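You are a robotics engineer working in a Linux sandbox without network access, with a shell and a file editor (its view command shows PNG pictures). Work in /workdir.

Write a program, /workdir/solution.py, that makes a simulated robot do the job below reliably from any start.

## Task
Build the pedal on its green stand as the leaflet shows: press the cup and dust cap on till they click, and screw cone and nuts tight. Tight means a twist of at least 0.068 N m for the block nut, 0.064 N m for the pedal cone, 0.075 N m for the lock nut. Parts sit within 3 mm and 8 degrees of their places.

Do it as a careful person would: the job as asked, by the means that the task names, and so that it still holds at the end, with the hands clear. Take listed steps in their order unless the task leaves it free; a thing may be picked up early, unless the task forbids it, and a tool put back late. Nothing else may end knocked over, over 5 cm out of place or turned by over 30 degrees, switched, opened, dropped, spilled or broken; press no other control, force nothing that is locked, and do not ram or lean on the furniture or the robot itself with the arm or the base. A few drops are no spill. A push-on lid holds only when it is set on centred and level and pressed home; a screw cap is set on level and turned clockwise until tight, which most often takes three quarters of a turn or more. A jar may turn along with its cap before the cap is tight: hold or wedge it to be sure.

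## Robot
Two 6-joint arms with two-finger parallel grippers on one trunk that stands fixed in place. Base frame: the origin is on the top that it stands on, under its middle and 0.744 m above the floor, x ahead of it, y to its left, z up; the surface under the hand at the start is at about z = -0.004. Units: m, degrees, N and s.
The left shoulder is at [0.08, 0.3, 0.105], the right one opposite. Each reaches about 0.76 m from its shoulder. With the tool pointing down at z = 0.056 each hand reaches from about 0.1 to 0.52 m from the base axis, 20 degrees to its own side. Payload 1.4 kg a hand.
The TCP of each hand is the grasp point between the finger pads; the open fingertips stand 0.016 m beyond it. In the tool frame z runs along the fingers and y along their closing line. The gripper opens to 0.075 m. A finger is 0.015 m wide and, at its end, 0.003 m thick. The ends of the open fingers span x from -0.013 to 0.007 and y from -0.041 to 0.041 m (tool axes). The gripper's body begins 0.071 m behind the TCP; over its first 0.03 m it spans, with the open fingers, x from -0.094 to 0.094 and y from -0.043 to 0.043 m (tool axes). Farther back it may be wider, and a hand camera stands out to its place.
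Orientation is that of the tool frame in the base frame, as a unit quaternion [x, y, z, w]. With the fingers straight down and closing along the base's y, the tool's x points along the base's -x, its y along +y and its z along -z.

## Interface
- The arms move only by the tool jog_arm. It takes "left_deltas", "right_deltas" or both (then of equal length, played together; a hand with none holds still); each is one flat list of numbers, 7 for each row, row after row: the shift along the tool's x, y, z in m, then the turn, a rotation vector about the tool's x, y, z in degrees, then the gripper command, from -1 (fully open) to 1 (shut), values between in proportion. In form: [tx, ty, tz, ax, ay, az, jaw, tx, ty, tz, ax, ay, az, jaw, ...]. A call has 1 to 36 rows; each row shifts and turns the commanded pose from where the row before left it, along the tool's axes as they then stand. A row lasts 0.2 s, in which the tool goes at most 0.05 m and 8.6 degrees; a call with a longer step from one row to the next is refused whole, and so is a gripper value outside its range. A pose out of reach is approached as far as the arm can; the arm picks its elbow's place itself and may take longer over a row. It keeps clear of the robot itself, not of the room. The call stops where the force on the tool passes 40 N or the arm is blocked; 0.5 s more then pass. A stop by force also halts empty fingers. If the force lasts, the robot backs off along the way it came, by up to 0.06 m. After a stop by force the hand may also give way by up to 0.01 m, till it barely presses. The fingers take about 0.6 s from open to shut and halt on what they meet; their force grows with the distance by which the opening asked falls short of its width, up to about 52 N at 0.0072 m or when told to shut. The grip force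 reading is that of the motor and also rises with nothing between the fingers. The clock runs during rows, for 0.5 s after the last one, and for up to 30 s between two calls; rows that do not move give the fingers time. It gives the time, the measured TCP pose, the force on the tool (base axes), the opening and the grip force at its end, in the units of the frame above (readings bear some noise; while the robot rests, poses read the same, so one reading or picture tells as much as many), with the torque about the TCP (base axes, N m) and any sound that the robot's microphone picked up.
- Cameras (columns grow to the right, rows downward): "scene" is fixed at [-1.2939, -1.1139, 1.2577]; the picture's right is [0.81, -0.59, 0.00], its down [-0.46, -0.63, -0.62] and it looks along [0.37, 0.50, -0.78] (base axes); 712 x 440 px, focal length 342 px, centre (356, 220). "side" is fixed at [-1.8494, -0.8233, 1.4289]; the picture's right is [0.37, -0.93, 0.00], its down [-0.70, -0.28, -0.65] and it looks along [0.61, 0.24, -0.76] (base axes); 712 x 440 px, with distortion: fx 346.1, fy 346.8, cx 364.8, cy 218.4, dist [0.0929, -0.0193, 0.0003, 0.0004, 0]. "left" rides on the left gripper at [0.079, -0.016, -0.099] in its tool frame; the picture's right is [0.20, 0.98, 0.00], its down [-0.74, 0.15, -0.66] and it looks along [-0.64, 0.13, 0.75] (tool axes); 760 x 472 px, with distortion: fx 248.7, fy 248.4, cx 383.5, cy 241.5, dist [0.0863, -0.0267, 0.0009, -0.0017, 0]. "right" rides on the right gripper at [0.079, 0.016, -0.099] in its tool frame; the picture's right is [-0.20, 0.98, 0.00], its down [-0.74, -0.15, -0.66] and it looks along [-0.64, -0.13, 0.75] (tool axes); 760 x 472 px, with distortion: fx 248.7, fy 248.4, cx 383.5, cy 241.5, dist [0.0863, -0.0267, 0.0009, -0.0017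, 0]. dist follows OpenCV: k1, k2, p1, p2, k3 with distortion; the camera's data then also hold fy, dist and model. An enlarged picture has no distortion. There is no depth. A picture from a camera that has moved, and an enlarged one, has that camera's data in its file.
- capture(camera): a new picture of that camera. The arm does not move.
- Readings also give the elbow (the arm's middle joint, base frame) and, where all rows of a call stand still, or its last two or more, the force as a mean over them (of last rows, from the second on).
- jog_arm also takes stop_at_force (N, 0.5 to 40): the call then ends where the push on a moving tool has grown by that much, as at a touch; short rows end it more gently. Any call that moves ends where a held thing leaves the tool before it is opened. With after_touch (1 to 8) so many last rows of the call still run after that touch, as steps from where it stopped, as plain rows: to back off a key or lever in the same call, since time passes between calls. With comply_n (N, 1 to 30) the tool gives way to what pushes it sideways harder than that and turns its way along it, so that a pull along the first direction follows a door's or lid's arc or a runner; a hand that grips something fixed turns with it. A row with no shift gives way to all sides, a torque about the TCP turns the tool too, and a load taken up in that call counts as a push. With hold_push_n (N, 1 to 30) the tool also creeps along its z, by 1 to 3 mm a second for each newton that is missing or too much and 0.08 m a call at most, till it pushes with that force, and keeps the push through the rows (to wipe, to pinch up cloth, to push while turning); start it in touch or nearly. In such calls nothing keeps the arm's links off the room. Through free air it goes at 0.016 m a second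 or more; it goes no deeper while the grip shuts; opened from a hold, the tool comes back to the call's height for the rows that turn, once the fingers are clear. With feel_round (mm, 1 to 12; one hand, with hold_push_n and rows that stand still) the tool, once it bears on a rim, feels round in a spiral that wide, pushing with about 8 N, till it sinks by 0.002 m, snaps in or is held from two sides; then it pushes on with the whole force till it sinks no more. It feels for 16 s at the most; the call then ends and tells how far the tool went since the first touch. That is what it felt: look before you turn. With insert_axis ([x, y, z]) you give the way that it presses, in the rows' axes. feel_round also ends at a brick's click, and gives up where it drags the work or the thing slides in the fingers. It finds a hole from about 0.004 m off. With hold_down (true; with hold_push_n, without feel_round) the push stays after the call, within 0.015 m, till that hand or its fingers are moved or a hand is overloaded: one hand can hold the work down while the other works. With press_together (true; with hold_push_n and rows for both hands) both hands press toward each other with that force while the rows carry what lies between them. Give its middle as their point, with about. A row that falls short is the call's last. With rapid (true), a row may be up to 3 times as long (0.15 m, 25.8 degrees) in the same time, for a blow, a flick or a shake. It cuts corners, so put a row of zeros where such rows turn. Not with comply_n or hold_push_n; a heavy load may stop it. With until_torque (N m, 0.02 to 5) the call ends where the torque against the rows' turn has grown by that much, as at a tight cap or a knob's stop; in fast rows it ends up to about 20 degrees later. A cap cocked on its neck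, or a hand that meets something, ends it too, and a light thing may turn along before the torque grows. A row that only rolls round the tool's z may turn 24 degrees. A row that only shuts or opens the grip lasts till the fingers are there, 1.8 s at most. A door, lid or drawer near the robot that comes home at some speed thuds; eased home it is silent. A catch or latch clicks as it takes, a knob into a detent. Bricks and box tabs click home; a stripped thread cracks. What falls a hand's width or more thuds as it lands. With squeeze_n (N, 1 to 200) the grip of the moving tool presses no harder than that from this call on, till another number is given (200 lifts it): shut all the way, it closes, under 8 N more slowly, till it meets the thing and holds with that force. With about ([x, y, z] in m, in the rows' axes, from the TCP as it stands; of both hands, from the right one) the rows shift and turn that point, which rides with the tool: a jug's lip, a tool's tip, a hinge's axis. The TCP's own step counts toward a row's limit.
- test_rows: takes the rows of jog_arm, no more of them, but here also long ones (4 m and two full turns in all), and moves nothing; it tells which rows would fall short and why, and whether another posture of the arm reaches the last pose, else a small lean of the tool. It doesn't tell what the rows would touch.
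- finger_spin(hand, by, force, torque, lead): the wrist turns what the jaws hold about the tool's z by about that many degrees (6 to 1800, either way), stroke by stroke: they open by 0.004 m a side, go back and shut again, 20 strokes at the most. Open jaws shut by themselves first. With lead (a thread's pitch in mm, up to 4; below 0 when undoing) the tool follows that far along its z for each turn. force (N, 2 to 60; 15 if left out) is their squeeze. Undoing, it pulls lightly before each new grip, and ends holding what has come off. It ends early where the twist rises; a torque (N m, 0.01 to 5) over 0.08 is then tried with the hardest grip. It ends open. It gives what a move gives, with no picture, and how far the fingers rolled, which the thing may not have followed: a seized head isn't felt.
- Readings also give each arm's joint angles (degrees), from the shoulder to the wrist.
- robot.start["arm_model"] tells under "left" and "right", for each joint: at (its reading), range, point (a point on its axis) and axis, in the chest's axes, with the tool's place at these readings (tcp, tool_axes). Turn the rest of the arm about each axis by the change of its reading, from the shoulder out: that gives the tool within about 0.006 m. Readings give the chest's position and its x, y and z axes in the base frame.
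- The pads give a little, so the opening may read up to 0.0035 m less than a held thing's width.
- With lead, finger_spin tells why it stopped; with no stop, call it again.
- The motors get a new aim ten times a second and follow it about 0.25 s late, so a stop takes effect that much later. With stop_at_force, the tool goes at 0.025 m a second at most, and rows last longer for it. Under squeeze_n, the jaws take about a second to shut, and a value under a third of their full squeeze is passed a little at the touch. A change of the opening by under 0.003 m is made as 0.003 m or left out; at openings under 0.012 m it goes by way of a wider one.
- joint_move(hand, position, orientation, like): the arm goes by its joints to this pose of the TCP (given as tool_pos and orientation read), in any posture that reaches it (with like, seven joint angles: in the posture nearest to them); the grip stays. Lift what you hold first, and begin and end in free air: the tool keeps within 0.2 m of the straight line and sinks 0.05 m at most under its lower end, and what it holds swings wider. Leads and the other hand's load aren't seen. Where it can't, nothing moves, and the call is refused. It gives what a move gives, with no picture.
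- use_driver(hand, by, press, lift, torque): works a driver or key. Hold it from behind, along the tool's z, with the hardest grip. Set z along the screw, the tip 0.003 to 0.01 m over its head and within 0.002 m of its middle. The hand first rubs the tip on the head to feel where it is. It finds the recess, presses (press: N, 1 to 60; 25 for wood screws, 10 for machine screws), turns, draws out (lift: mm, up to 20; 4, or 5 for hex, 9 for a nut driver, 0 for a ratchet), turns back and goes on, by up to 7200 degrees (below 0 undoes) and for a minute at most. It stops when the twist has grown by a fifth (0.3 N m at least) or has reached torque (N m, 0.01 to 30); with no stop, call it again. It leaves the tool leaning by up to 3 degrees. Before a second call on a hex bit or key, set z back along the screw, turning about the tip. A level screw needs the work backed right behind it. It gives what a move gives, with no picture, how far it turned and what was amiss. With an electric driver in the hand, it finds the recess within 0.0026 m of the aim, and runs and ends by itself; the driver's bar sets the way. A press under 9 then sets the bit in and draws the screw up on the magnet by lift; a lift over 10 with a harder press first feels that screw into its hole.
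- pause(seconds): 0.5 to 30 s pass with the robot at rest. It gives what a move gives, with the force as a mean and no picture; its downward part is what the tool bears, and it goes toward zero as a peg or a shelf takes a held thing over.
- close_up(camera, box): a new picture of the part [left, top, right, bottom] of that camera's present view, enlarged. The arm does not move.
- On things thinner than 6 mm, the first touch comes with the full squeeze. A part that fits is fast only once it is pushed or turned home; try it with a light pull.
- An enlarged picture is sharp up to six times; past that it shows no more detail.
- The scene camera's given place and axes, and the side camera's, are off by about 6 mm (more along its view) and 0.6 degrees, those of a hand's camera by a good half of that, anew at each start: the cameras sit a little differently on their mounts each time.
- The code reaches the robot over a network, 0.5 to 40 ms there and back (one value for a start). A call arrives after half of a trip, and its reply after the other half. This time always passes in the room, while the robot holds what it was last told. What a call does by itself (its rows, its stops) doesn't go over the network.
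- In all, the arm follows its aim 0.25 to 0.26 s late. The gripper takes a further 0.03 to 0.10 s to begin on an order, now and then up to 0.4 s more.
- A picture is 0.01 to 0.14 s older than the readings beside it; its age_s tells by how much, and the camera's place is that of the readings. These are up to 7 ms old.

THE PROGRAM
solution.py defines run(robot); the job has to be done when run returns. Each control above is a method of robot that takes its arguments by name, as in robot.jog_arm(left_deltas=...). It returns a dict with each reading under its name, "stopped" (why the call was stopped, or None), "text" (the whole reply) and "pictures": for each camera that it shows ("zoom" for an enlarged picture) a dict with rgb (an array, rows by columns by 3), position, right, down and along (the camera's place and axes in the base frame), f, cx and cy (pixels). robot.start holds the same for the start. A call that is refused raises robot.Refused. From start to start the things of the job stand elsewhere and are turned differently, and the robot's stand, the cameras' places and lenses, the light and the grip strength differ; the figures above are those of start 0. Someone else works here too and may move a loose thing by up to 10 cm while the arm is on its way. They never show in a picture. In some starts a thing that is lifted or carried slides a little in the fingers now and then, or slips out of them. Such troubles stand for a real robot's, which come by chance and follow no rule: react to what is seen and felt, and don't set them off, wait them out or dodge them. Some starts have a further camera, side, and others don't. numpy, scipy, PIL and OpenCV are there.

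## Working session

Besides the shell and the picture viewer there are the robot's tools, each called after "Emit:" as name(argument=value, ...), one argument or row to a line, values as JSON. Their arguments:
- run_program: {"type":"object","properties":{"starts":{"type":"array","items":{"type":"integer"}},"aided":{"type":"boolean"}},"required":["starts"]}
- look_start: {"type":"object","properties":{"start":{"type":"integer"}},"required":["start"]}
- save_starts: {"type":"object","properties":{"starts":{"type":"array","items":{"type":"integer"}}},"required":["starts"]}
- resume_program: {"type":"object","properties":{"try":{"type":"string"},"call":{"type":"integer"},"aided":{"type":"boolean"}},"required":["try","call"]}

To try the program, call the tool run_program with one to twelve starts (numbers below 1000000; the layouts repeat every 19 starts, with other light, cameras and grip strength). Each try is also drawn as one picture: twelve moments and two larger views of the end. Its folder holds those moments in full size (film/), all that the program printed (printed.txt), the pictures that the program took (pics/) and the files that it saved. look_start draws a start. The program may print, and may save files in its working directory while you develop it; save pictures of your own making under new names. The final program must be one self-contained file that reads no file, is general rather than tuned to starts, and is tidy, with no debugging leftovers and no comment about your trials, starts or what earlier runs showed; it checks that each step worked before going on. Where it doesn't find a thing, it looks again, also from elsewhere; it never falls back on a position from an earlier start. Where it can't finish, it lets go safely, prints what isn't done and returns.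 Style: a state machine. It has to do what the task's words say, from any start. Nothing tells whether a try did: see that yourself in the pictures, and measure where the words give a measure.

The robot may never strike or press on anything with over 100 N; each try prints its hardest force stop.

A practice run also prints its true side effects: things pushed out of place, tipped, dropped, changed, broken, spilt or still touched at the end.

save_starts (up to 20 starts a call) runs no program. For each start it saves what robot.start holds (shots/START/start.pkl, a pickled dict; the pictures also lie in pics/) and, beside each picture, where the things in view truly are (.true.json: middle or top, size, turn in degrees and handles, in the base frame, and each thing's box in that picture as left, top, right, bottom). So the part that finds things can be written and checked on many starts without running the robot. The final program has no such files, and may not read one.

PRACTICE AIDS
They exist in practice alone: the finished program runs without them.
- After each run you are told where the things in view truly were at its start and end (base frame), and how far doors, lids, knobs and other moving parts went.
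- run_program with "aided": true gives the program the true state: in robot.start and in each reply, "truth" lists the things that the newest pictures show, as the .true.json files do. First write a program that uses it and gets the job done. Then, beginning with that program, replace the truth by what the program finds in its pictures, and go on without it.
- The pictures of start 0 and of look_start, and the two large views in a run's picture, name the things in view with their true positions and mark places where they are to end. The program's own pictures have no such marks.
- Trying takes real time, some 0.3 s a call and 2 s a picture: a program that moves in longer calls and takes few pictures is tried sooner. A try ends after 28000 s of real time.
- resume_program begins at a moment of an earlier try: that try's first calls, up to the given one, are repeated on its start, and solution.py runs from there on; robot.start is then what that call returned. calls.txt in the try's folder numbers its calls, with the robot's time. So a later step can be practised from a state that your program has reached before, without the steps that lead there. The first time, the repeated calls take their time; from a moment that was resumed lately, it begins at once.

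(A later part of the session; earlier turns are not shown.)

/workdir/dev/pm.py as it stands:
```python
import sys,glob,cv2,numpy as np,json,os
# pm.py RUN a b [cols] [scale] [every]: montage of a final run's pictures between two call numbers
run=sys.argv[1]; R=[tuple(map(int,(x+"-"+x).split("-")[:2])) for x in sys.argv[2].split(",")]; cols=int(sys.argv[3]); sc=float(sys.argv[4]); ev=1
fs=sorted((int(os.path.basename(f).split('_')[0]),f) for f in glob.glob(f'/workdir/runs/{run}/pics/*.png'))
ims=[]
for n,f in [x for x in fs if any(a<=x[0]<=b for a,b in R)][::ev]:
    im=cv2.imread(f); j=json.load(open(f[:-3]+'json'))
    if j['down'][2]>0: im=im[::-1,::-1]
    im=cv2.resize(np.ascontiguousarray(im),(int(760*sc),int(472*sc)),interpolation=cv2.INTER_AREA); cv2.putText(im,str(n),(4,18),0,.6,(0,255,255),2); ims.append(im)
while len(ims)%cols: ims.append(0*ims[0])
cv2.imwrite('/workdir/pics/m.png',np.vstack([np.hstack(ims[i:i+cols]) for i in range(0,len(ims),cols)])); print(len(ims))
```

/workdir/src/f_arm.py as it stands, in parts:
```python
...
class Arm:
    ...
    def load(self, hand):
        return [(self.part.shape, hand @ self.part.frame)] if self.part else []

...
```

View /workdir/pics/m.png

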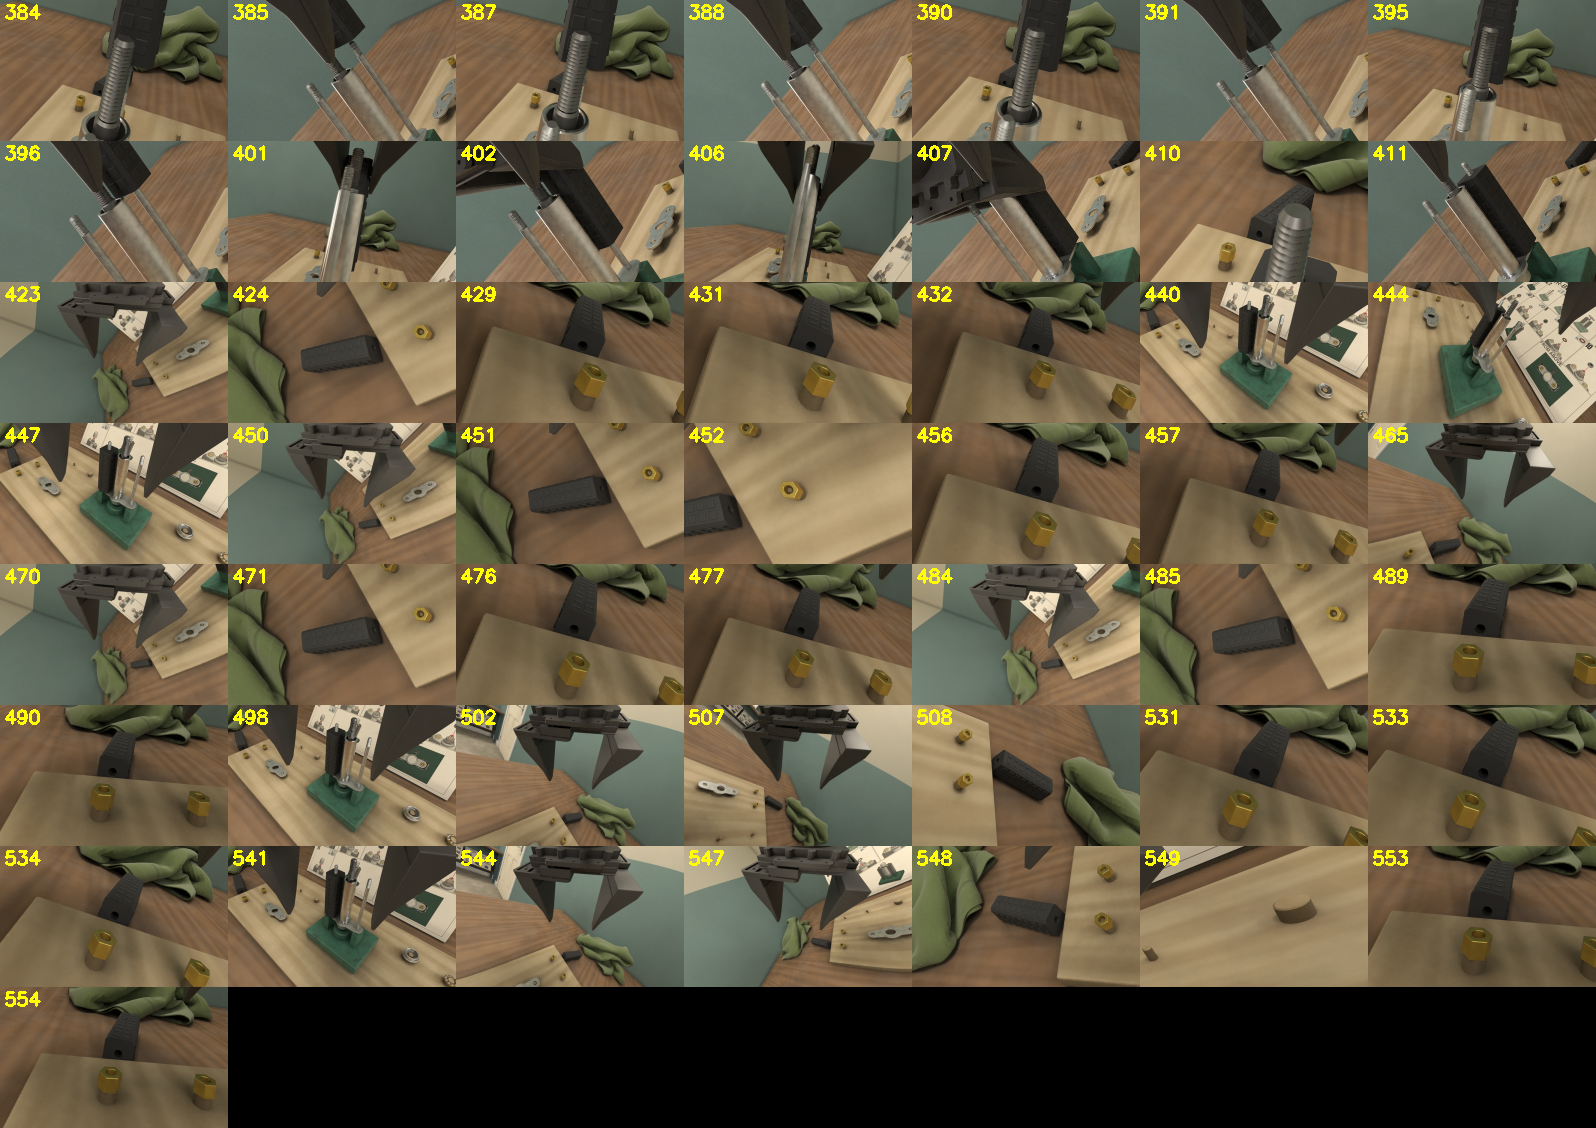

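```bash
cd /workdir && python3 dev/pm.py 040_start236 562-760 7 0.3; cat src/d_view.py
```

```text
49
from c_kit import *


# ---------------------------------------------------------------- pictures

class Camera:
    """A lens at a pose, with the bodies that stand in its way."""

    def __init__(self, picture, frame, blockers=()):
        self.frame = frame
        self.blockers = list(blockers)
        self.focal = np.array([picture["f"], picture.get("fy", picture["f"])], float)
        self.centre = np.array([picture["cx"], picture["cy"]], float) - 0.5
        self.dist = np.array(picture.get("dist", np.zeros(5)), float)
        self.size = np.array(picture["rgb"].shape[1::-1])

    @property
    def eye(self):
        return self.frame[:3, 3]

    def moved(self, frame):
        result = copy.copy(self)
        result.frame, result.blockers = frame @ self.frame, placed(self.blockers, frame)
        return result

    def project(self, points):
        local = apply(inverse(self.frame), np.atleast_2d(points))
        x, y = (local[:, :2] / np.maximum(local[:, 2:], 1e-3)).T
        k1, k2, p1, p2, _ = self.dist
        r2 = np.minimum(x * x + y * y, 3.2)
        radial = 1 + k1 * r2 + k2 * r2 * r2
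        bent = np.c_[x * radial + 2 * p1 * x * y + p2 * (r2 + 2 * x * x),
                     y * radial + 2 * p2 * x * y + p1 * (r2 + 2 * y * y)]
        return np.where((r2 < 3.2)[:, None], bent, np.c_[x, y]) * self.focal + self.centre

    def rays(self, pixels):
        seen = ((np.atleast_2d(pixels) - self.centre) / self.focal).reshape(-1, 1, 2)
        flat = cv2.undistortPoints(seen, np.eye(3), self.dist).reshape(-1, 2)
        return unit(np.c_[flat, np.ones(len(flat))]) @ self.frame[:3, :3].T

    def inside(self, pixels, border=3):
        return ((pixels > border) & (pixels < self.size - 1 - border)).all(axis=1)

    def sees(self, points, border=3):
        return self.inside(self.project(points), border) & ~hidden(points, self.eye, self.blockers, 0.4 * MM)


class View(Camera):
    """One picture and the camera that took it."""
    BINS = 12

    def __init__(self, picture, frame, blockers=()):
        super().__init__(picture, frame, blockers)
        self.rgb = picture["rgb"]
        r, g, b = cv2.split(np.log(cv2.GaussianBlur(self.rgb.astype(np.float32), (0, 0), 0.9) + 25))
        self.tone = cv2.merge([(r + g + b) / 3, 1.2 * (r - b), 1.2 * (g - (r + b) / 2)])
        self.slope_u = cv2.Sobel(self.tone, cv2.CV_32F, 1, 0, scale=1 / 8)
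        self.slope_v = cv2.Sobel(self.tone, cv2.CV_32F, 0, 1, scale=1 / 8)
        strength = np.sqrt((self.slope_u[::4, ::4] ** 2 + self.slope_v[::4, ::4] ** 2).sum(axis=2))
        self.faint = max(0.012, 2.5 * float(np.percentile(strength, 40)))
        self._maps = {}

    def sample(self, image, pixels):
        return cv2.remap(image, pixels.astype(np.float32), None, cv2.INTER_LINEAR, borderMode=cv2.BORDER_REPLICATE)

    def trace(self, points, tangents):
        """Where edge points show, and the edges' normals there."""
        pixels = self.project(points)
        along = unit(self.project(points + 0.1 * MM * tangents) - pixels)
        return pixels, np.c_[-along[:, 1], along[:, 0]]

    def outline(self, bodies):
        points, tangents = visible_edges(bodies, self.eye, self.blockers)
        keep = self.inside(self.project(points))
        return points[keep], tangents[keep]

    def nearest_edges(self, pixels, normals, reach, stride):
        """For each point, how far along its normal the likeliest edge lies, and how clear it is (0 to 1)."""
        steps = np.arange(-np.ceil(reach) - 1, np.ceil(reach) + 2)
        grid = pixels[:, None] + steps[None, :, None] * normals[:, None]
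        aside = stride * normals[:, None, ::-1] * (1, -1)  # three samples along an edge even out a thread's teeth
        su, sv = (sum(self.sample(slope, grid + k * aside) for k in (-1, 0, 1)) / 3
                  for slope in (self.slope_u, self.slope_v))
        nu, nv = normals[:, 0, None, None], normals[:, 1, None, None]
        across = ((su * nu + sv * nv) ** 2).sum(axis=2)
        along = ((sv * nu - su * nv) ** 2).sum(axis=2)
        clear = (across / (across + 6 * along + self.faint ** 2))[:, 1:-1]
        height = np.sqrt(across)
        before, here, after = height[:, :-2], height[:, 1:-1], height[:, 2:]
        peak = (here >= before) & (here > after)
        offset = steps[1:-1] + np.where(peak, 0.5 * (before - after) / np.minimum(before - 2 * here + after, -1e-9), 0)
        best = np.argmax(peak * clear * here ** 0.3 * np.exp(-0.7 * (offset / reach) ** 2), axis=1)
        rows = np.arange(len(pixels))
        return offset[rows, best], (peak * clear)[rows, best]

    def edge_maps(self, cell):
        """For each edge direction, how clearly such an edge shows near each cell of the picture."""
        if cell not in self._maps:
            uu, vv, uv = ((a * b).sum(axis=2) for a, b in ((self.slope_u, self.slope_u), (self.slope_v, self.slope_v),
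                                                           (self.slope_u, self.slope_v)))
            maps = []
            for angle in np.arange(self.BINS) * np.pi / self.BINS:
                c, s = float(np.cos(angle)), float(np.sin(angle))
                across = c * c * uu + s * s * vv + 2 * c * s * uv
                clear = across / (across + 6 * (uu + vv - across) + 3 * self.faint ** 2)
                clear = cv2.dilate(cv2.blur(clear, (3, 3)), np.ones((cell + 1 | 1,) * 2, np.uint8))
                maps.append(cv2.GaussianBlur(clear, (0, 0), cell / 2)[::cell, ::cell])
            self._maps[cell] = np.array(maps)
        return self._maps[cell]

    def slide(self, bodies, reach, cell, count=1):
        """The best (score, shift in pixels) pairs for the bodies' outline slid over the picture."""
        points, tangents = self.outline(bodies)
        if len(points) < 10:
            return []
        keep = np.linspace(0, len(points) - 1, min(len(points), 220)).astype(int)
        pixels, normals = self.trace(points[keep], tangents[keep])
        span = int(np.ceil(reach / cell))
        maps = np.pad(self.edge_maps(cell), ((0, 0), (span, span + 1), (span, span + 1)), constant_values=0.1)
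        bins = np.round(np.arctan2(normals[:, 1], normals[:, 0]) * self.BINS / np.pi).astype(int) % self.BINS
        weights = np.bincount(bins // 2, minlength=self.BINS)[bins // 2] ** -0.5
        total = np.zeros((2 * span + 1,) * 2, np.float32)
        for (u, v), k, weight in zip(np.round(pixels / cell).astype(int), bins, weights / weights.sum()):
            total += np.float32(weight) * maps[k, v:v + 2 * span + 1, u:u + 2 * span + 1]
        squares = np.linspace(-1, 1, 2 * span + 1, dtype=np.float32) ** 2
        total -= 0.06 * (squares[:, None] + squares)
        rows, columns = np.nonzero(total >= cv2.dilate(total, np.ones((5, 5), np.uint8)))
        order = np.argsort(-total[rows, columns])[:count]
        return [(float(total[rows[i], columns[i]]), cell * np.array([columns[i] - span, rows[i] - span]))
                for i in order]


@dataclass(eq=False)
class Fit:
    """A pose found in pictures: score is the share of its count edge points that show, info what they tell of it."""
    frame: np.ndarray
    score: float = 0.0
    info: np.ndarray = None
    count: int = 1
    expected: np.ndarray = None
    doubt: np.ndarray = None
    surprise: float = 0.0

    @property
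    def merit(self):
        return self.score - self.surprise / min(self.count, 120)


def fit_edges(views, bodies, frame, covariance, expected=None, reaches=(8, 5, 3, 2)):
    """Moves the bodies' frame until their outline lies on the pictures' edges; covariance is that of expected."""
    expected = frame if expected is None else expected
    prior = np.linalg.inv(covariance + 1e-14 * np.eye(6))
    info, hits = None, []
    for reach in reaches:
        back = inverse(frame)
        outlines = [(view, *view.outline(placed(bodies, frame))) for view in views]
        outlines = [(view, p, t) for view, p, t in outlines if len(p) >= 6]
        if not outlines:
            return Fit(frame)
        per_mm = np.mean([view.focal[0] * MM / norm(p.mean(axis=0) - view.eye) for view, p, _ in outlines])
        outlines = [(view, apply(back, p), t @ frame[:3, :3]) for view, p, t in outlines]
        noise = np.hypot(0.5, 0.09 * per_mm)
        reach = max(reach, 3 * noise)
        for _ in range(2):
            rows, offsets, clears = [], [], []
            for view, own_points, own_tangents in outlines:
                points = apply(frame, own_points)
                pixels, normals = view.trace(points, own_tangents @ frame[:3, :3].T)
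                offset, clear = view.nearest_edges(pixels, normals, reach, 0.3 * per_mm)
                pull = np.stack([((view.project(points + 1e-5 * axis) - pixels) * normals).sum(axis=1) * 1e5
                                 for axis in np.eye(3)], axis=1)
                rows.append(np.c_[pull, np.cross(points - frame[:3, 3], pull)])
                offsets.append(offset)
                clears.append(clear)
            rows, offset, clear = np.vstack(rows), np.concatenate(offsets), np.concatenate(clears)
            drift, step = difference(frame, expected), np.zeros(6)
            trust = min(0.5, 35 / len(offset)) / noise ** 2
            for width in (reach, 0.7 * reach, 0.5 * reach):
                weight = trust * clear ** 2 / (1 + ((offset - rows @ step) / width) ** 2) ** 2
                info = rows.T @ (rows * weight[:, None])
                step = np.linalg.solve(info + prior, rows.T @ (weight * offset) - prior @ drift)
            hits = clear * np.exp(-0.5 * ((offset - rows @ step) / (1 + noise)) ** 2)
            frame = nudged(frame, step)
    drift = difference(frame, expected)
    return Fit(frame, float(np.mean(hits)), info, len(hits), expected, covariance, float(drift @ prior @ drift))


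def swung(view, frame, anchor, shift):
    """The frame turned about the camera so that the point anchor shows shift pixels farther on."""
    before, after = unit(anchor - view.eye), view.rays(view.project(anchor) + shift)[0]
    axis = np.cross(before, after)
    return turned(frame, unit(axis) * np.arcsin(min(1.0, norm(axis))), view.eye)
```

View /workdir/pics/m.png

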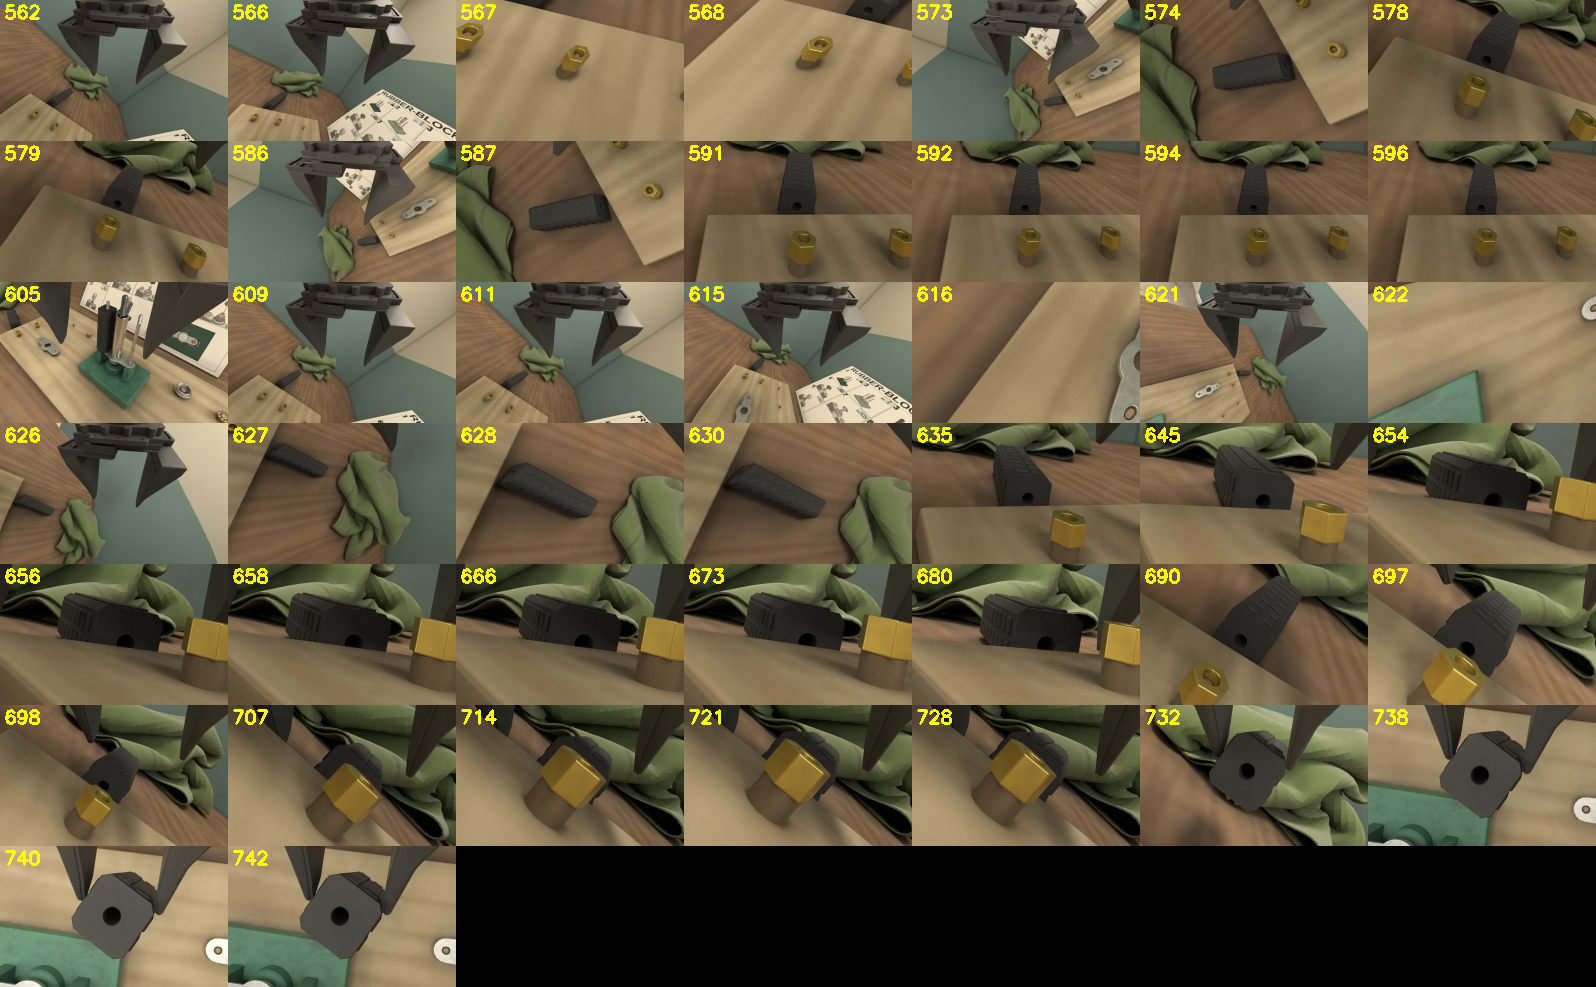

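```bash
cd /workdir && cat > dev/pat.py <<'E'
"""pat.py RUN: where the recoveries of a final run are (picture numbers near them)"""
import sys,glob,os,re
run=sys.argv[1]
calls=[l.split() for l in open(f'/workdir/runs/{run}/calls.txt')]
pics=sorted(int(os.path.basename(f).split('_')[0]) for f in glob.glob(f'/workdir/runs/{run}/pics/*.png'))
pics=[p for p in pics if p>0]
s=''.join({'jog_arm':'j','joint_move':'M','close_up':'z','capture':'C','pause':'p','test_rows':'t'}.get(c[3],'?') for c in calls)
idx=[i for i,c in enumerate(s) if c in 'zC']
print(len(idx),len(pics))
a,b=map(int,sys.argv[2:4])
print(''.join(c+(f'[{i+1}:{calls[i][1].split(".")[0]}]' if (i+1)%40==0 else '') for i,c in enumerate(s) if a<=i<b))
E
for r in 235 242 245; do python3 dev/pat.py 040_start$r 600 1250; done; ls runs/040_start235/pics | head -30 | tr '\n' ' '
```

```text
570 570
zjjjjjjzzjzzjzzjzzjjzztjtjzjtjztjzjjjjjj[640:847]zjjjjjjzjjjztjzjtjzztjjzzjjjjjjjzpzzjjjj[680:892]jjzzjjjjjjzzjjjjjjzzjzzjzzjzzjjzztjjtjzj[720:934]jztjzjjzjzzjjjjjjjjjjjjjzjjjjjjzjjjjjjjz[760:1002]jjjjjjjzjjjjjjjzpzjjjjjjjzpzjjjjjjjzjjjj[800:1082]jjzjjjjjjjzjjjjjjzjjjjjjzjjjjjjjzpzjjjjj[840:1165]jjzjjjjjjpjjpjzpzjtMjztjjjjjjjztjjjjjjzj[880:1218]jzjzzpzjjjjjjjjjjjzjjjjjzjjjjjjjjjjjjjzj[920:1286]zjjjjjjjjjjjzpzjzjjjjjjppjpjppjjzjzjjjjp[960:1340]pjjjtjzpzpzpjtjzjtjjztjjzjjjjjjzjjjjjjzj[1000:1394]jjjjjzjjjztjztMjzztjjzpzzjjjjjzzjzzjzzjz[1040:1437]zjzzjjzztjjtjzjztjjzjjzjzzjjjjjjjjjjjjjz[1080:1496]jjjjjjjzjjjjjjjzjjjjjzjjjjjzjjjjjzjjjjjj[1120:1584]jzjjjjjjzjjjjjjjzjjjjjjjzjjjjjjjzjjjjjjj[1160:1671]zpzjjjjjjjzjjjjjjzpzpzpjjjjjjjzjjjjjjjzj[1200:1744]zjjjjjjjjjjjjzjzjjjjjjjjjjjjzjzjjjppjppj[1240:1798]ppjjzjzjjj
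590 590
zzjzzpzjjjjjjjjjzzjjjjjjzzjjjjjjzzjjjjjj[640:944]zzjjjjjjzzjjjjjjzzjzzjzzjjzztjtjzjtjjjjj[680:993]jztjjzjjjjjjzjjjjjjzjjjjjjzjjjztjzjtjzzt[720:1036]jjzzjzztjjjzzjzzjzzjzzjzzjjzztjjtjzjztjj[760:1077]zjjzjzzjjjjjjjjjjjzjjjjjjjzpzpzpjjjjjzjj[800:1141]jjjjjzjjjjjzjjjjjzjjjjjjjjjjzjjjjjjjjjjz[840:1214]jjjjjjjjjjzjjjjjjjzjjjjjzjjjjjjjzjjjjjzp[880:1290]zpzpjjjjjzjjjjjjzjjjjjjjzjjjjjjzjjjjjjjz[920:1358]jjjjjjjzjjjjjjjppjjjppjpjzjtMjzjjjztjjjz[960:1417]jjzjzzpzjjjjjjjjjppjjjzjzjjjjjppjppjjzjz[1000:1472]jjjppjjjtjztjzjtjjzjtjjjztjjjjzjjjjjjzjj[1040:1536]jjjjzjjjjjjzjjjztjztjzzzztjjzzjzztjjzzjz[1080:1580]zjzzjzzjjzztjjtjzjjjjjjztjjjjzjjzjzzpzjj[1120:1630]jjjjjjjjjjzjjjjjjzjjjjjjjzjjjjjjjzjjjjjj[1160:1716]zjjjjjjjzjjjjjjzjjjjjjjzjjjjjjjzjjjjjjjz[1200:1804]pzpzpjjjjjzjjjjjzjjjjjjjzjjjjjjjjjjjjjjz[1240:1870]zpjjpjzjtj
565 565
zpjjjjjzjjjjjjzjjjjjzjjjjjzjjjjjzjjjjjzp[640:937]zjjjjjjjzjjjjjjjzjjjjjzjjjjjjzjjjjjzjzjj[680:1022]jjjjjjjjjjzjzjjjjjjjjjjzjzjjjjjjjjppjjzj[720:1087]zjjjpjppjjjtjzjtjzjtjjjztjjzjjjjjjzjjjzt[760:1141]jztjzztjjzzjjjjjzzjjzzjzzjzzjzzjjzztjjtj[800:1196]ztjjjztjjjjzjjzjzzpzjjjjjjjjjjzjjjjjjjjj[840:1245]jzjjjjjjjzjjjjjjjzjjjjjjjzjjjjjjjzjjjjjj[880:1308]jjzjjjjjjjjzjjjjjjjjjjzjjjjjjjzjjjjjzjjj[920:1369]jjjjzjjjjjzjjjjzjjjjzjjjjzjjjjjzjjjjjzjj[960:1444]jjzjjjjjjjzjzjjjjjjzjjjjzjjjjzjjjjzjjjjz[1000:1510]jjjjjzjjjjzjzjjjjjjzjzjjjjjjjzjzjjjjjjjz[1040:1571]jzjjjjjjjzjjjjjjjzjzjjjjjjzjzjjjjjjjzjjj[1080:1627]jjjjjzjzjjjjjjjjjzjjjjjjpjppjpjpjjztMjjt[1120:1683]Mjztjjtjztjjjztjjjjjjjzjjzjzzjzjjjjppjjz[1160:1744]jjjjjppjjjtjtjjztjjztjtjzjtjjjztjjjzjjjj[1200:1816]jjzjjjjjjzjjjjjjzjjjztjzjtjzztjzzjzzjjjj[1240:1863]jjjzzjjjjj
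000_left.json 000_left.png 000_right.json 000_right.png 000_scene.json 000_scene.png 000_side.json 000_side.png 009_left.json 009_left.png 012_left.json 012_left.png 016_right.json 016_right.png 018_right.json 018_right.png 023_zoom.json 023_zoom.png 027_zoom.json 027_zoom.png 031_zoom.json 031_zoom.png 035_zoom.json 035_zoom.png 039_zoom.json 039_zoom.png 043_zoom.json 043_zoom.png 046_zoom.json 046_zoom.png 
```

```bash
cd /workdir && cat src/f_arm.py
```

```text
from e_kin import *


# ---------------------------------------------------------------- one arm

class Setback(Exception):
    """A step that did not work out and may be tried again."""


class Impasse(Setback):
    """A step for which no plan was found."""


class Arm:
    """Moves one arm to true poses, in spite of its friction and of the flaws in its readings."""
    WIDEST = 75 * MM
    HIGH = np.array([0, -20, 80, 85, 90, 0]) * DEG
    PARKED = np.array([18, -20, 80, 85, 90, 0]) * DEG
    STEP_SCATTER = np.array([0.12, 0.25, 0.25, 0.15, 0.15, 0.15]) * DEG
    SLACK = spread(0.7 * MM, 0.12 * DEG)
    STIFFNESS = np.array([80, 80, 80, 10, 10, 10])
    LIMIT_MARGIN = 2 * DEG
    MOST_LAG = 3.5 * DEG
    ROW_DECIMALS = 4  # the robot rounds each row to so many; the remainder is carried over to the next

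    def __init__(self, robot, side):
        self.robot, self.side = robot, side
        self.outward = 1 if side == "left" else -1
        self.told = self.drawn = self.real = Linkage(robot.start, side)
        self.sightings = []
        self.slack = np.zeros(6)
        self.remainder = np.zeros(6)
        self.travelled = 0.0
        self.lag = np.outer([-1, 1], [0.35, 0.6, 0.8, 0.9, 0.65, 0.65]) * DEG
        self.opening = self.WIDEST
        self.part = self.twin = self.way_out = None
        self.sounds = []
        self._take(robot.start)
        self.aim, self.adrift = self.angles, True
        self.lens = robot.start["pictures"][side]
        self.told_eye = apply(inverse(self.hand), self.lens["position"])
        axes = Rotation.from_matrix(np.transpose([self.lens[k] for k in ("right", "down", "along")])).as_matrix()
        self.mount = pose(np.array([79, -16 * self.outward, -99]) * MM, self.hand[:3, :3].T @ axes)
        self.links = [Shape(50).lathe([(radius, -radius), (radius, norm(link) / MM + radius)])
                      for radius, link in zip(LINK_RADII, np.diff(self.told.points[1:5], axis=0))]

    def _take(self, reply):
        self.reply = reply
        self.angles = self.told.read(reply, self.side)
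        self.width = reply[self.side + "_gripper_width"]
        self.sounds += [str(reply["heard"])] if reply.get("heard") else []

    # where it is

    @property
    def hand(self):
        return nudged(self.real.forward(self.angles), self.slack)

    @property
    def foot(self):
        return self.real.points[0]

    def reach(self, hand, seed=None):
        """The motor angles for a true pose of the hand, or None."""
        if seed is None:
            seed = np.array([0, 20, 85, 45, 90, 0]) * DEG
            wrist = apply(hand, np.array([-44, 0, -166]) * MM)
            seed[0] = wrap(heading(self.real.forward(seed)[:3, 3] - self.foot) - heading(wrist - self.foot))
            seed[5] = -heading(self.real.forward(seed)[:3, :3].T @ hand[:3, 0])
        angles = self.real.solve(nudged(hand, -self.slack), seed)
        return angles if self.real.margin(angles) > self.LIMIT_MARGIN else None

    def hand_bodies(self, hand, width, camera=CAMERA_ROOM):
        fingers = [(shape, hand @ pose(EY * side * width / 2)) for side, shape in FINGERS.items()]
        return [*fingers, (PALM, hand), (camera, hand @ self.mount)]

    def load(self, hand):
        return [(self.part.shape, hand @ self.part.frame)] if self.part else []

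    def link_bodies(self, angles, linkage=None):
        points = (linkage or self.real).chain(angles)[1]
        return [(shape, pose(a, upright(b - a))) for shape, a, b in zip(self.links, points[1:], points[2:])]

    def bodies(self, angles=None):
        hand, angles = (self.hand, self.angles) if angles is None else (self.real.forward(angles), angles)
        return self.hand_bodies(hand, self.width) + self.link_bodies(angles) + self.load(hand)

    def told_gap(self, angles, twin_angles, enough):
        """The gap between the arms as the robot itself reckons it. It cuts short any move that would close this gap."""
        return clearance(*(arm.hand_bodies(arm.told.forward(at), 0)[2:] + arm.link_bodies(at, arm.told)
                           for arm, at in ((self, angles), (self.twin, twin_angles))), enough)

    def allowed_beside(self, angles, twin_postures):
        return all(self.told_gap(angles, twin_angles, 11 * MM) >= 11 * MM for twin_angles in twin_postures)

    def learn(self, angles, camera, information):
        """Takes in where the camera truly is at these motor angles; information is that of its pose."""
        to_hand = lever((camera @ inverse(self.mount))[:3, 3] - camera[:3, 3])
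        covariance = to_hand @ np.linalg.inv(information + np.eye(6)) @ to_hand.T + self.SLACK
        self.sightings.append((angles, camera, covariance))
        self.recalibrate()

    def recalibrate(self):
        self.real = self.drawn.calibrated([(angles, camera @ inverse(self.mount), covariance)
                                           for angles, camera, covariance in self.sightings])
        self.slack = np.zeros(6)

    # moving

    def steps(self, path):
        """The shifts and turns, in the tool's axes, that take the commanded pose along the motor angles of path."""
        frames = [self.told.forward(angles) for angles in (self.aim, *path)]
        twists = [difference(inverse(a) @ b, HERE) for a, b in itertools.pairwise(frames)]
        return np.array(twists) / np.repeat([1, DEG], 3)

    def allows(self, path):
        """Whether the robot would follow the path without giving way to its own body."""
        steps = self.steps(path[::-1][::len(path) // 36 + 1][::-1])
        rows = np.c_[steps, np.zeros(len(steps))].ravel().tolist()
        text = self.robot.test_rows(**{self.side + "_deltas": rows})["text"]  # DEV
        if "every row" not in text: trace("  !! test_rows", text[-200:], path[-1] / DEG)  # DEV
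        return "would meet" not in text  # DEV
        return "would meet" not in self.robot.test_rows(**{self.side + "_deltas": rows})["text"]

    def command(self, aims, openings=None, **options):
        """Sends the motors through aims, a row or more for each. Tells why the call stopped early, if it did."""
        rows = []
        for aim, opening in zip(aims, [self.opening] * len(aims) if openings is None else openings):
            aim = np.clip(aim, self.told.limits[:, 0] + 0.5 * DEG, self.told.limits[:, 1] - 0.5 * DEG)
            for count in itertools.count(1):
                steps = self.steps(np.linspace(self.aim, aim, count + 1)[1:])
                if (np.linalg.norm(steps.reshape(-1, 2, 3), axis=2) < (48 * MM, 8.3)).all():
                    break
            jaw = np.clip(1 - 2 * opening / self.WIDEST, -1, 1)
            for step in steps:
                rows.append([*(step + self.remainder).round(self.ROW_DECIMALS), jaw])
                self.remainder += step - rows[-1][:6]
            self.travelled += sweep(aim - self.aim) + 0.1 * MM
            self.aim, self.opening = aim, opening
        for first in range(0, len(rows), 36):
            deltas = {self.side + "_deltas": np.ravel(rows[first:first + 36]).tolist()}
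            self._take(self.robot.jog_arm(**deltas, **options))
            if self.reply["stopped"]:
                self.twin._take(self.reply)
                for arm in (self, self.twin):
                    arm.aim, arm.adrift = arm.angles, True
                return self.reply["stopped"]
        return None

    def leading(self, path):
        """Aims that lead each joint along path by the lag that its friction causes, and each joint's last way."""
        aims, way = [], np.zeros(6)
        for before, angles in zip([self.angles, *path], path):
            way = np.clip(way + (angles - before) / (0.04 * DEG), -1, 1)
            aims.append(angles + (self.lag[0] * (1 - way) + self.lag[1] * (1 + way)) / 2)
        return aims, way

    def drive(self, path, free=True):
        """Goes through the motor angles of path; in free air it learns the joints' lag from where it ends."""
        aims, way = self.leading(path)
        brisk = sweep(path[-1] - [self.angles, *path][-2]) > 15 * MM
        stopped = self.command(aims + aims[-1:] * (3 if brisk and free else 1))
        if stopped:
            raise Setback(f"the {self.side} arm was stopped: {stopped}")
        if free and np.abs(self.aim - self.angles).max() > self.MOST_LAG:
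            self.rest()
            if np.abs(self.aim - self.angles).max() > self.MOST_LAG:
                trace("  short", self.aim / DEG, self.angles / DEG)  # DEV
                self.aim, self.adrift = self.angles, True
                raise Setback(f"the {self.side} arm has fallen short")
        lag = self.aim - self.angles
        for joint in np.nonzero(free & (np.abs(way) == 1) & (np.abs(lag) < 2.2 * DEG))[0]:
            row = int(way[joint] > 0)
            self.lag[row, joint] += np.clip(0.2 * (lag[joint] - self.lag[row, joint]), -0.07 * DEG, 0.07 * DEG)

    def line(self, start, end, seed, pace):
        """Motor angles that take the hand straight from start to end by pace a row, or None."""
        twist, path = difference(end, start), []
        count = int(max(norm(twist[:3]), 0.15 * norm(twist[3:])) / pace) + 1
        for k in range(1, count + 1):
            path.append(self.reach(nudged(start, twist * k / count), path[-1] if path else seed))
            if path[-1] is None:
                return None
        return path

    def glide(self, hand, pace=10 * MM, free=True):
        path = self.line(self.hand, hand, self.angles, pace)
        if path is None or free and sweep(path[-1] - self.angles) > 25 * MM and not self.allows(path):
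            raise Setback(f"the {self.side} arm cannot reach")
        self.drive(path, free)

    def nudge(self, hand, point, weights, free=True):
        """One small move toward a pose, by those joints that spoil least with their scatter at the point."""
        carry = weights @ lever(point - self.hand[:3, 3])
        error, effects = carry @ difference(hand, self.hand), carry @ self.real.jacobian(self.angles)[1]
        choices = []
        for used in itertools.product((0, 1), repeat=6):
            columns = effects * used
            step = np.linalg.solve(columns.T @ columns + 1e-5 * np.eye(6), columns.T @ error)
            if any(used):
                choices.append((norm(columns @ step - error) ** 2 + norm(columns * self.STEP_SCATTER) ** 2, step))
        self.drive([self.angles + min(choices, key=lambda choice: choice[0])[1]], free)

    def miss(self, hand, point, weights):
        return norm(weights @ lever(point - self.hand[:3, 3]) @ difference(hand, self.hand))

    def settle(self, hand, point, weights, tolerance, tries=6):
        for _ in range(tries):
            if self.miss(hand, point, weights) < tolerance:
                break
            self.nudge(hand, point, weights)

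    def rest(self):
        self._take(self.robot.pause(seconds=0.5))

    def let_go(self, opening):
        """Eases the joints, so that the hand does not spring aside, and opens the fingers."""
        eased = self.leading([self.angles])[0][0]
        self.command([eased] * 3, [self.opening, opening, opening])

    def back_out(self):
        """Leaves a tight place along the straight way by which the hand came in."""
        if self.way_out:
            way, end = self.way_out
            lengths = np.arange((end - self.hand[:3, 3]) @ way, 0, -4 * MM)
            path = next(filter(None, (self.line(self.hand, shifted(self.hand, length * way), self.angles, 8 * MM)
                                      for length in lengths)), None)
            if path:
                self.drive(path, free=False)
            self.way_out = None

    def take_bearings(self):
        """In free air, makes the robot's commanded pose agree with the aim that is kept here."""
        if self.adrift:
            frame = self.told.forward(self.aim)
            with contextlib.suppress(self.robot.Refused):
                self._take(self.robot.joint_move(hand=self.side, position=frame[:3, 3].tolist(),
                                                 orientation=Rotation.from_matrix(frame[:3, :3]).as_quat().tolist(),
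                                                 like=np.insert(self.aim / DEG, 2, 0).tolist()))
                self.adrift = False

    def set_opening(self, opening, **options):
        if opening != self.opening or options:
            self.command([self.aim] * 2, [opening] * 2, **options)

    def holds(self, width):
        return -4 * MM < self.width - width < 0.16 * width + 0.5 * MM

    # seeing

    def camera(self, hand=None, blockers=()):
        hand = self.hand if hand is None else hand
        return Camera(self.lens, hand @ self.mount, [*self.hand_bodies(hand, self.width)[:3], *blockers])

    def faces(self, points):
        camera = self.camera()
        return camera.inside(camera.project(points)).any() and norm(points.mean(axis=0) - camera.eye) < 0.33

    def _picture(self, points, border):
        if points is None:
            return self.robot.capture(camera=self.side)["pictures"][self.side]
        camera = self.camera()
        pixels = np.clip(camera.project(points), 0, camera.size)
        low, high = pixels.min(axis=0), pixels.max(axis=0)
        size = camera.size * np.clip(((high - low + 2 * border) / camera.size).max(), 1 / 6, 0.7)
        corner = np.clip((low + high - size) / 2, 0, camera.size - size)
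        box = [int(v) for v in (*corner, *(corner + size))]
        return self.robot.close_up(camera=self.side, box=box)["pictures"]["zoom"]

    def look(self, points=None, blockers=(), border=12):
        """A picture with the arm at rest, enlarged around the points if any are given."""
        for _ in range(3):
            picture = self._picture(points, border)
            if norm(apply(self.told.forward(self.angles), self.told_eye) - picture["position"]) < 0.6 * MM:
                break
            trace("   crept", (apply(self.told.forward(self.angles), self.told_eye) - picture["position"]) / MM)  # DEV
            self.rest()
        camera = self.camera(blockers=blockers)
        return View(picture, camera.frame, camera.blockers)
```

```bash
cd /workdir && cat > dev/pc.py <<'E'
"""pc.py RUN a-b,c cols scale: montage of a final run's pictures by call number"""
import sys,glob,cv2,numpy as np,json,os
run=sys.argv[1]; R=[tuple(map(int,(x+"-"+x).split("-")[:2])) for x in sys.argv[2].split(",")]; cols=int(sys.argv[3]); sc=float(sys.argv[4])
calls=[l.split() for l in open(f'/workdir/runs/{run}/calls.txt')]
fs=[f for n,f in sorted((int(os.path.basename(f).split('_')[0]),f) for f in glob.glob(f'/workdir/runs/{run}/pics/*.png')) if n>0]
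idx=[int(c[0]) for c in calls if c[3] in('close_up','capture')]
print(len(fs),len(idx))
ims=[]
for n,f in zip(idx,fs):
    if not any(a<=n<=b for a,b in R): continue
    im=cv2.imread(f); j=json.load(open(f[:-3]+'json'))
    if j['down'][2]>0: im=im[::-1,::-1]
    im=cv2.resize(np.ascontiguousarray(im),(int(760*sc),int(472*sc)),interpolation=cv2.INTER_AREA); cv2.putText(im,str(n),(4,18),0,.6,(0,255,255),2); ims.append(im)
while len(ims)%cols: ims.append(0*ims[0])
cv2.imwrite('/workdir/pics/'+(sys.argv[5] if len(sys.argv)>5 else 'm')+'.png',np.vstack([np.hstack(ims[i:i+cols]) for i in range(0,len(ims),cols)])); print(len(ims))
E
python3 dev/pc.py 040_start235 728-885 6 0.35 m1; python3 dev/pc.py 040_start245 825-1150 8 0.26 m2;  python3 dev/pc.py 040_start242 765-970 6 0.35 m3
```

```text
570 570
30
565 565
56
590 590
36
```

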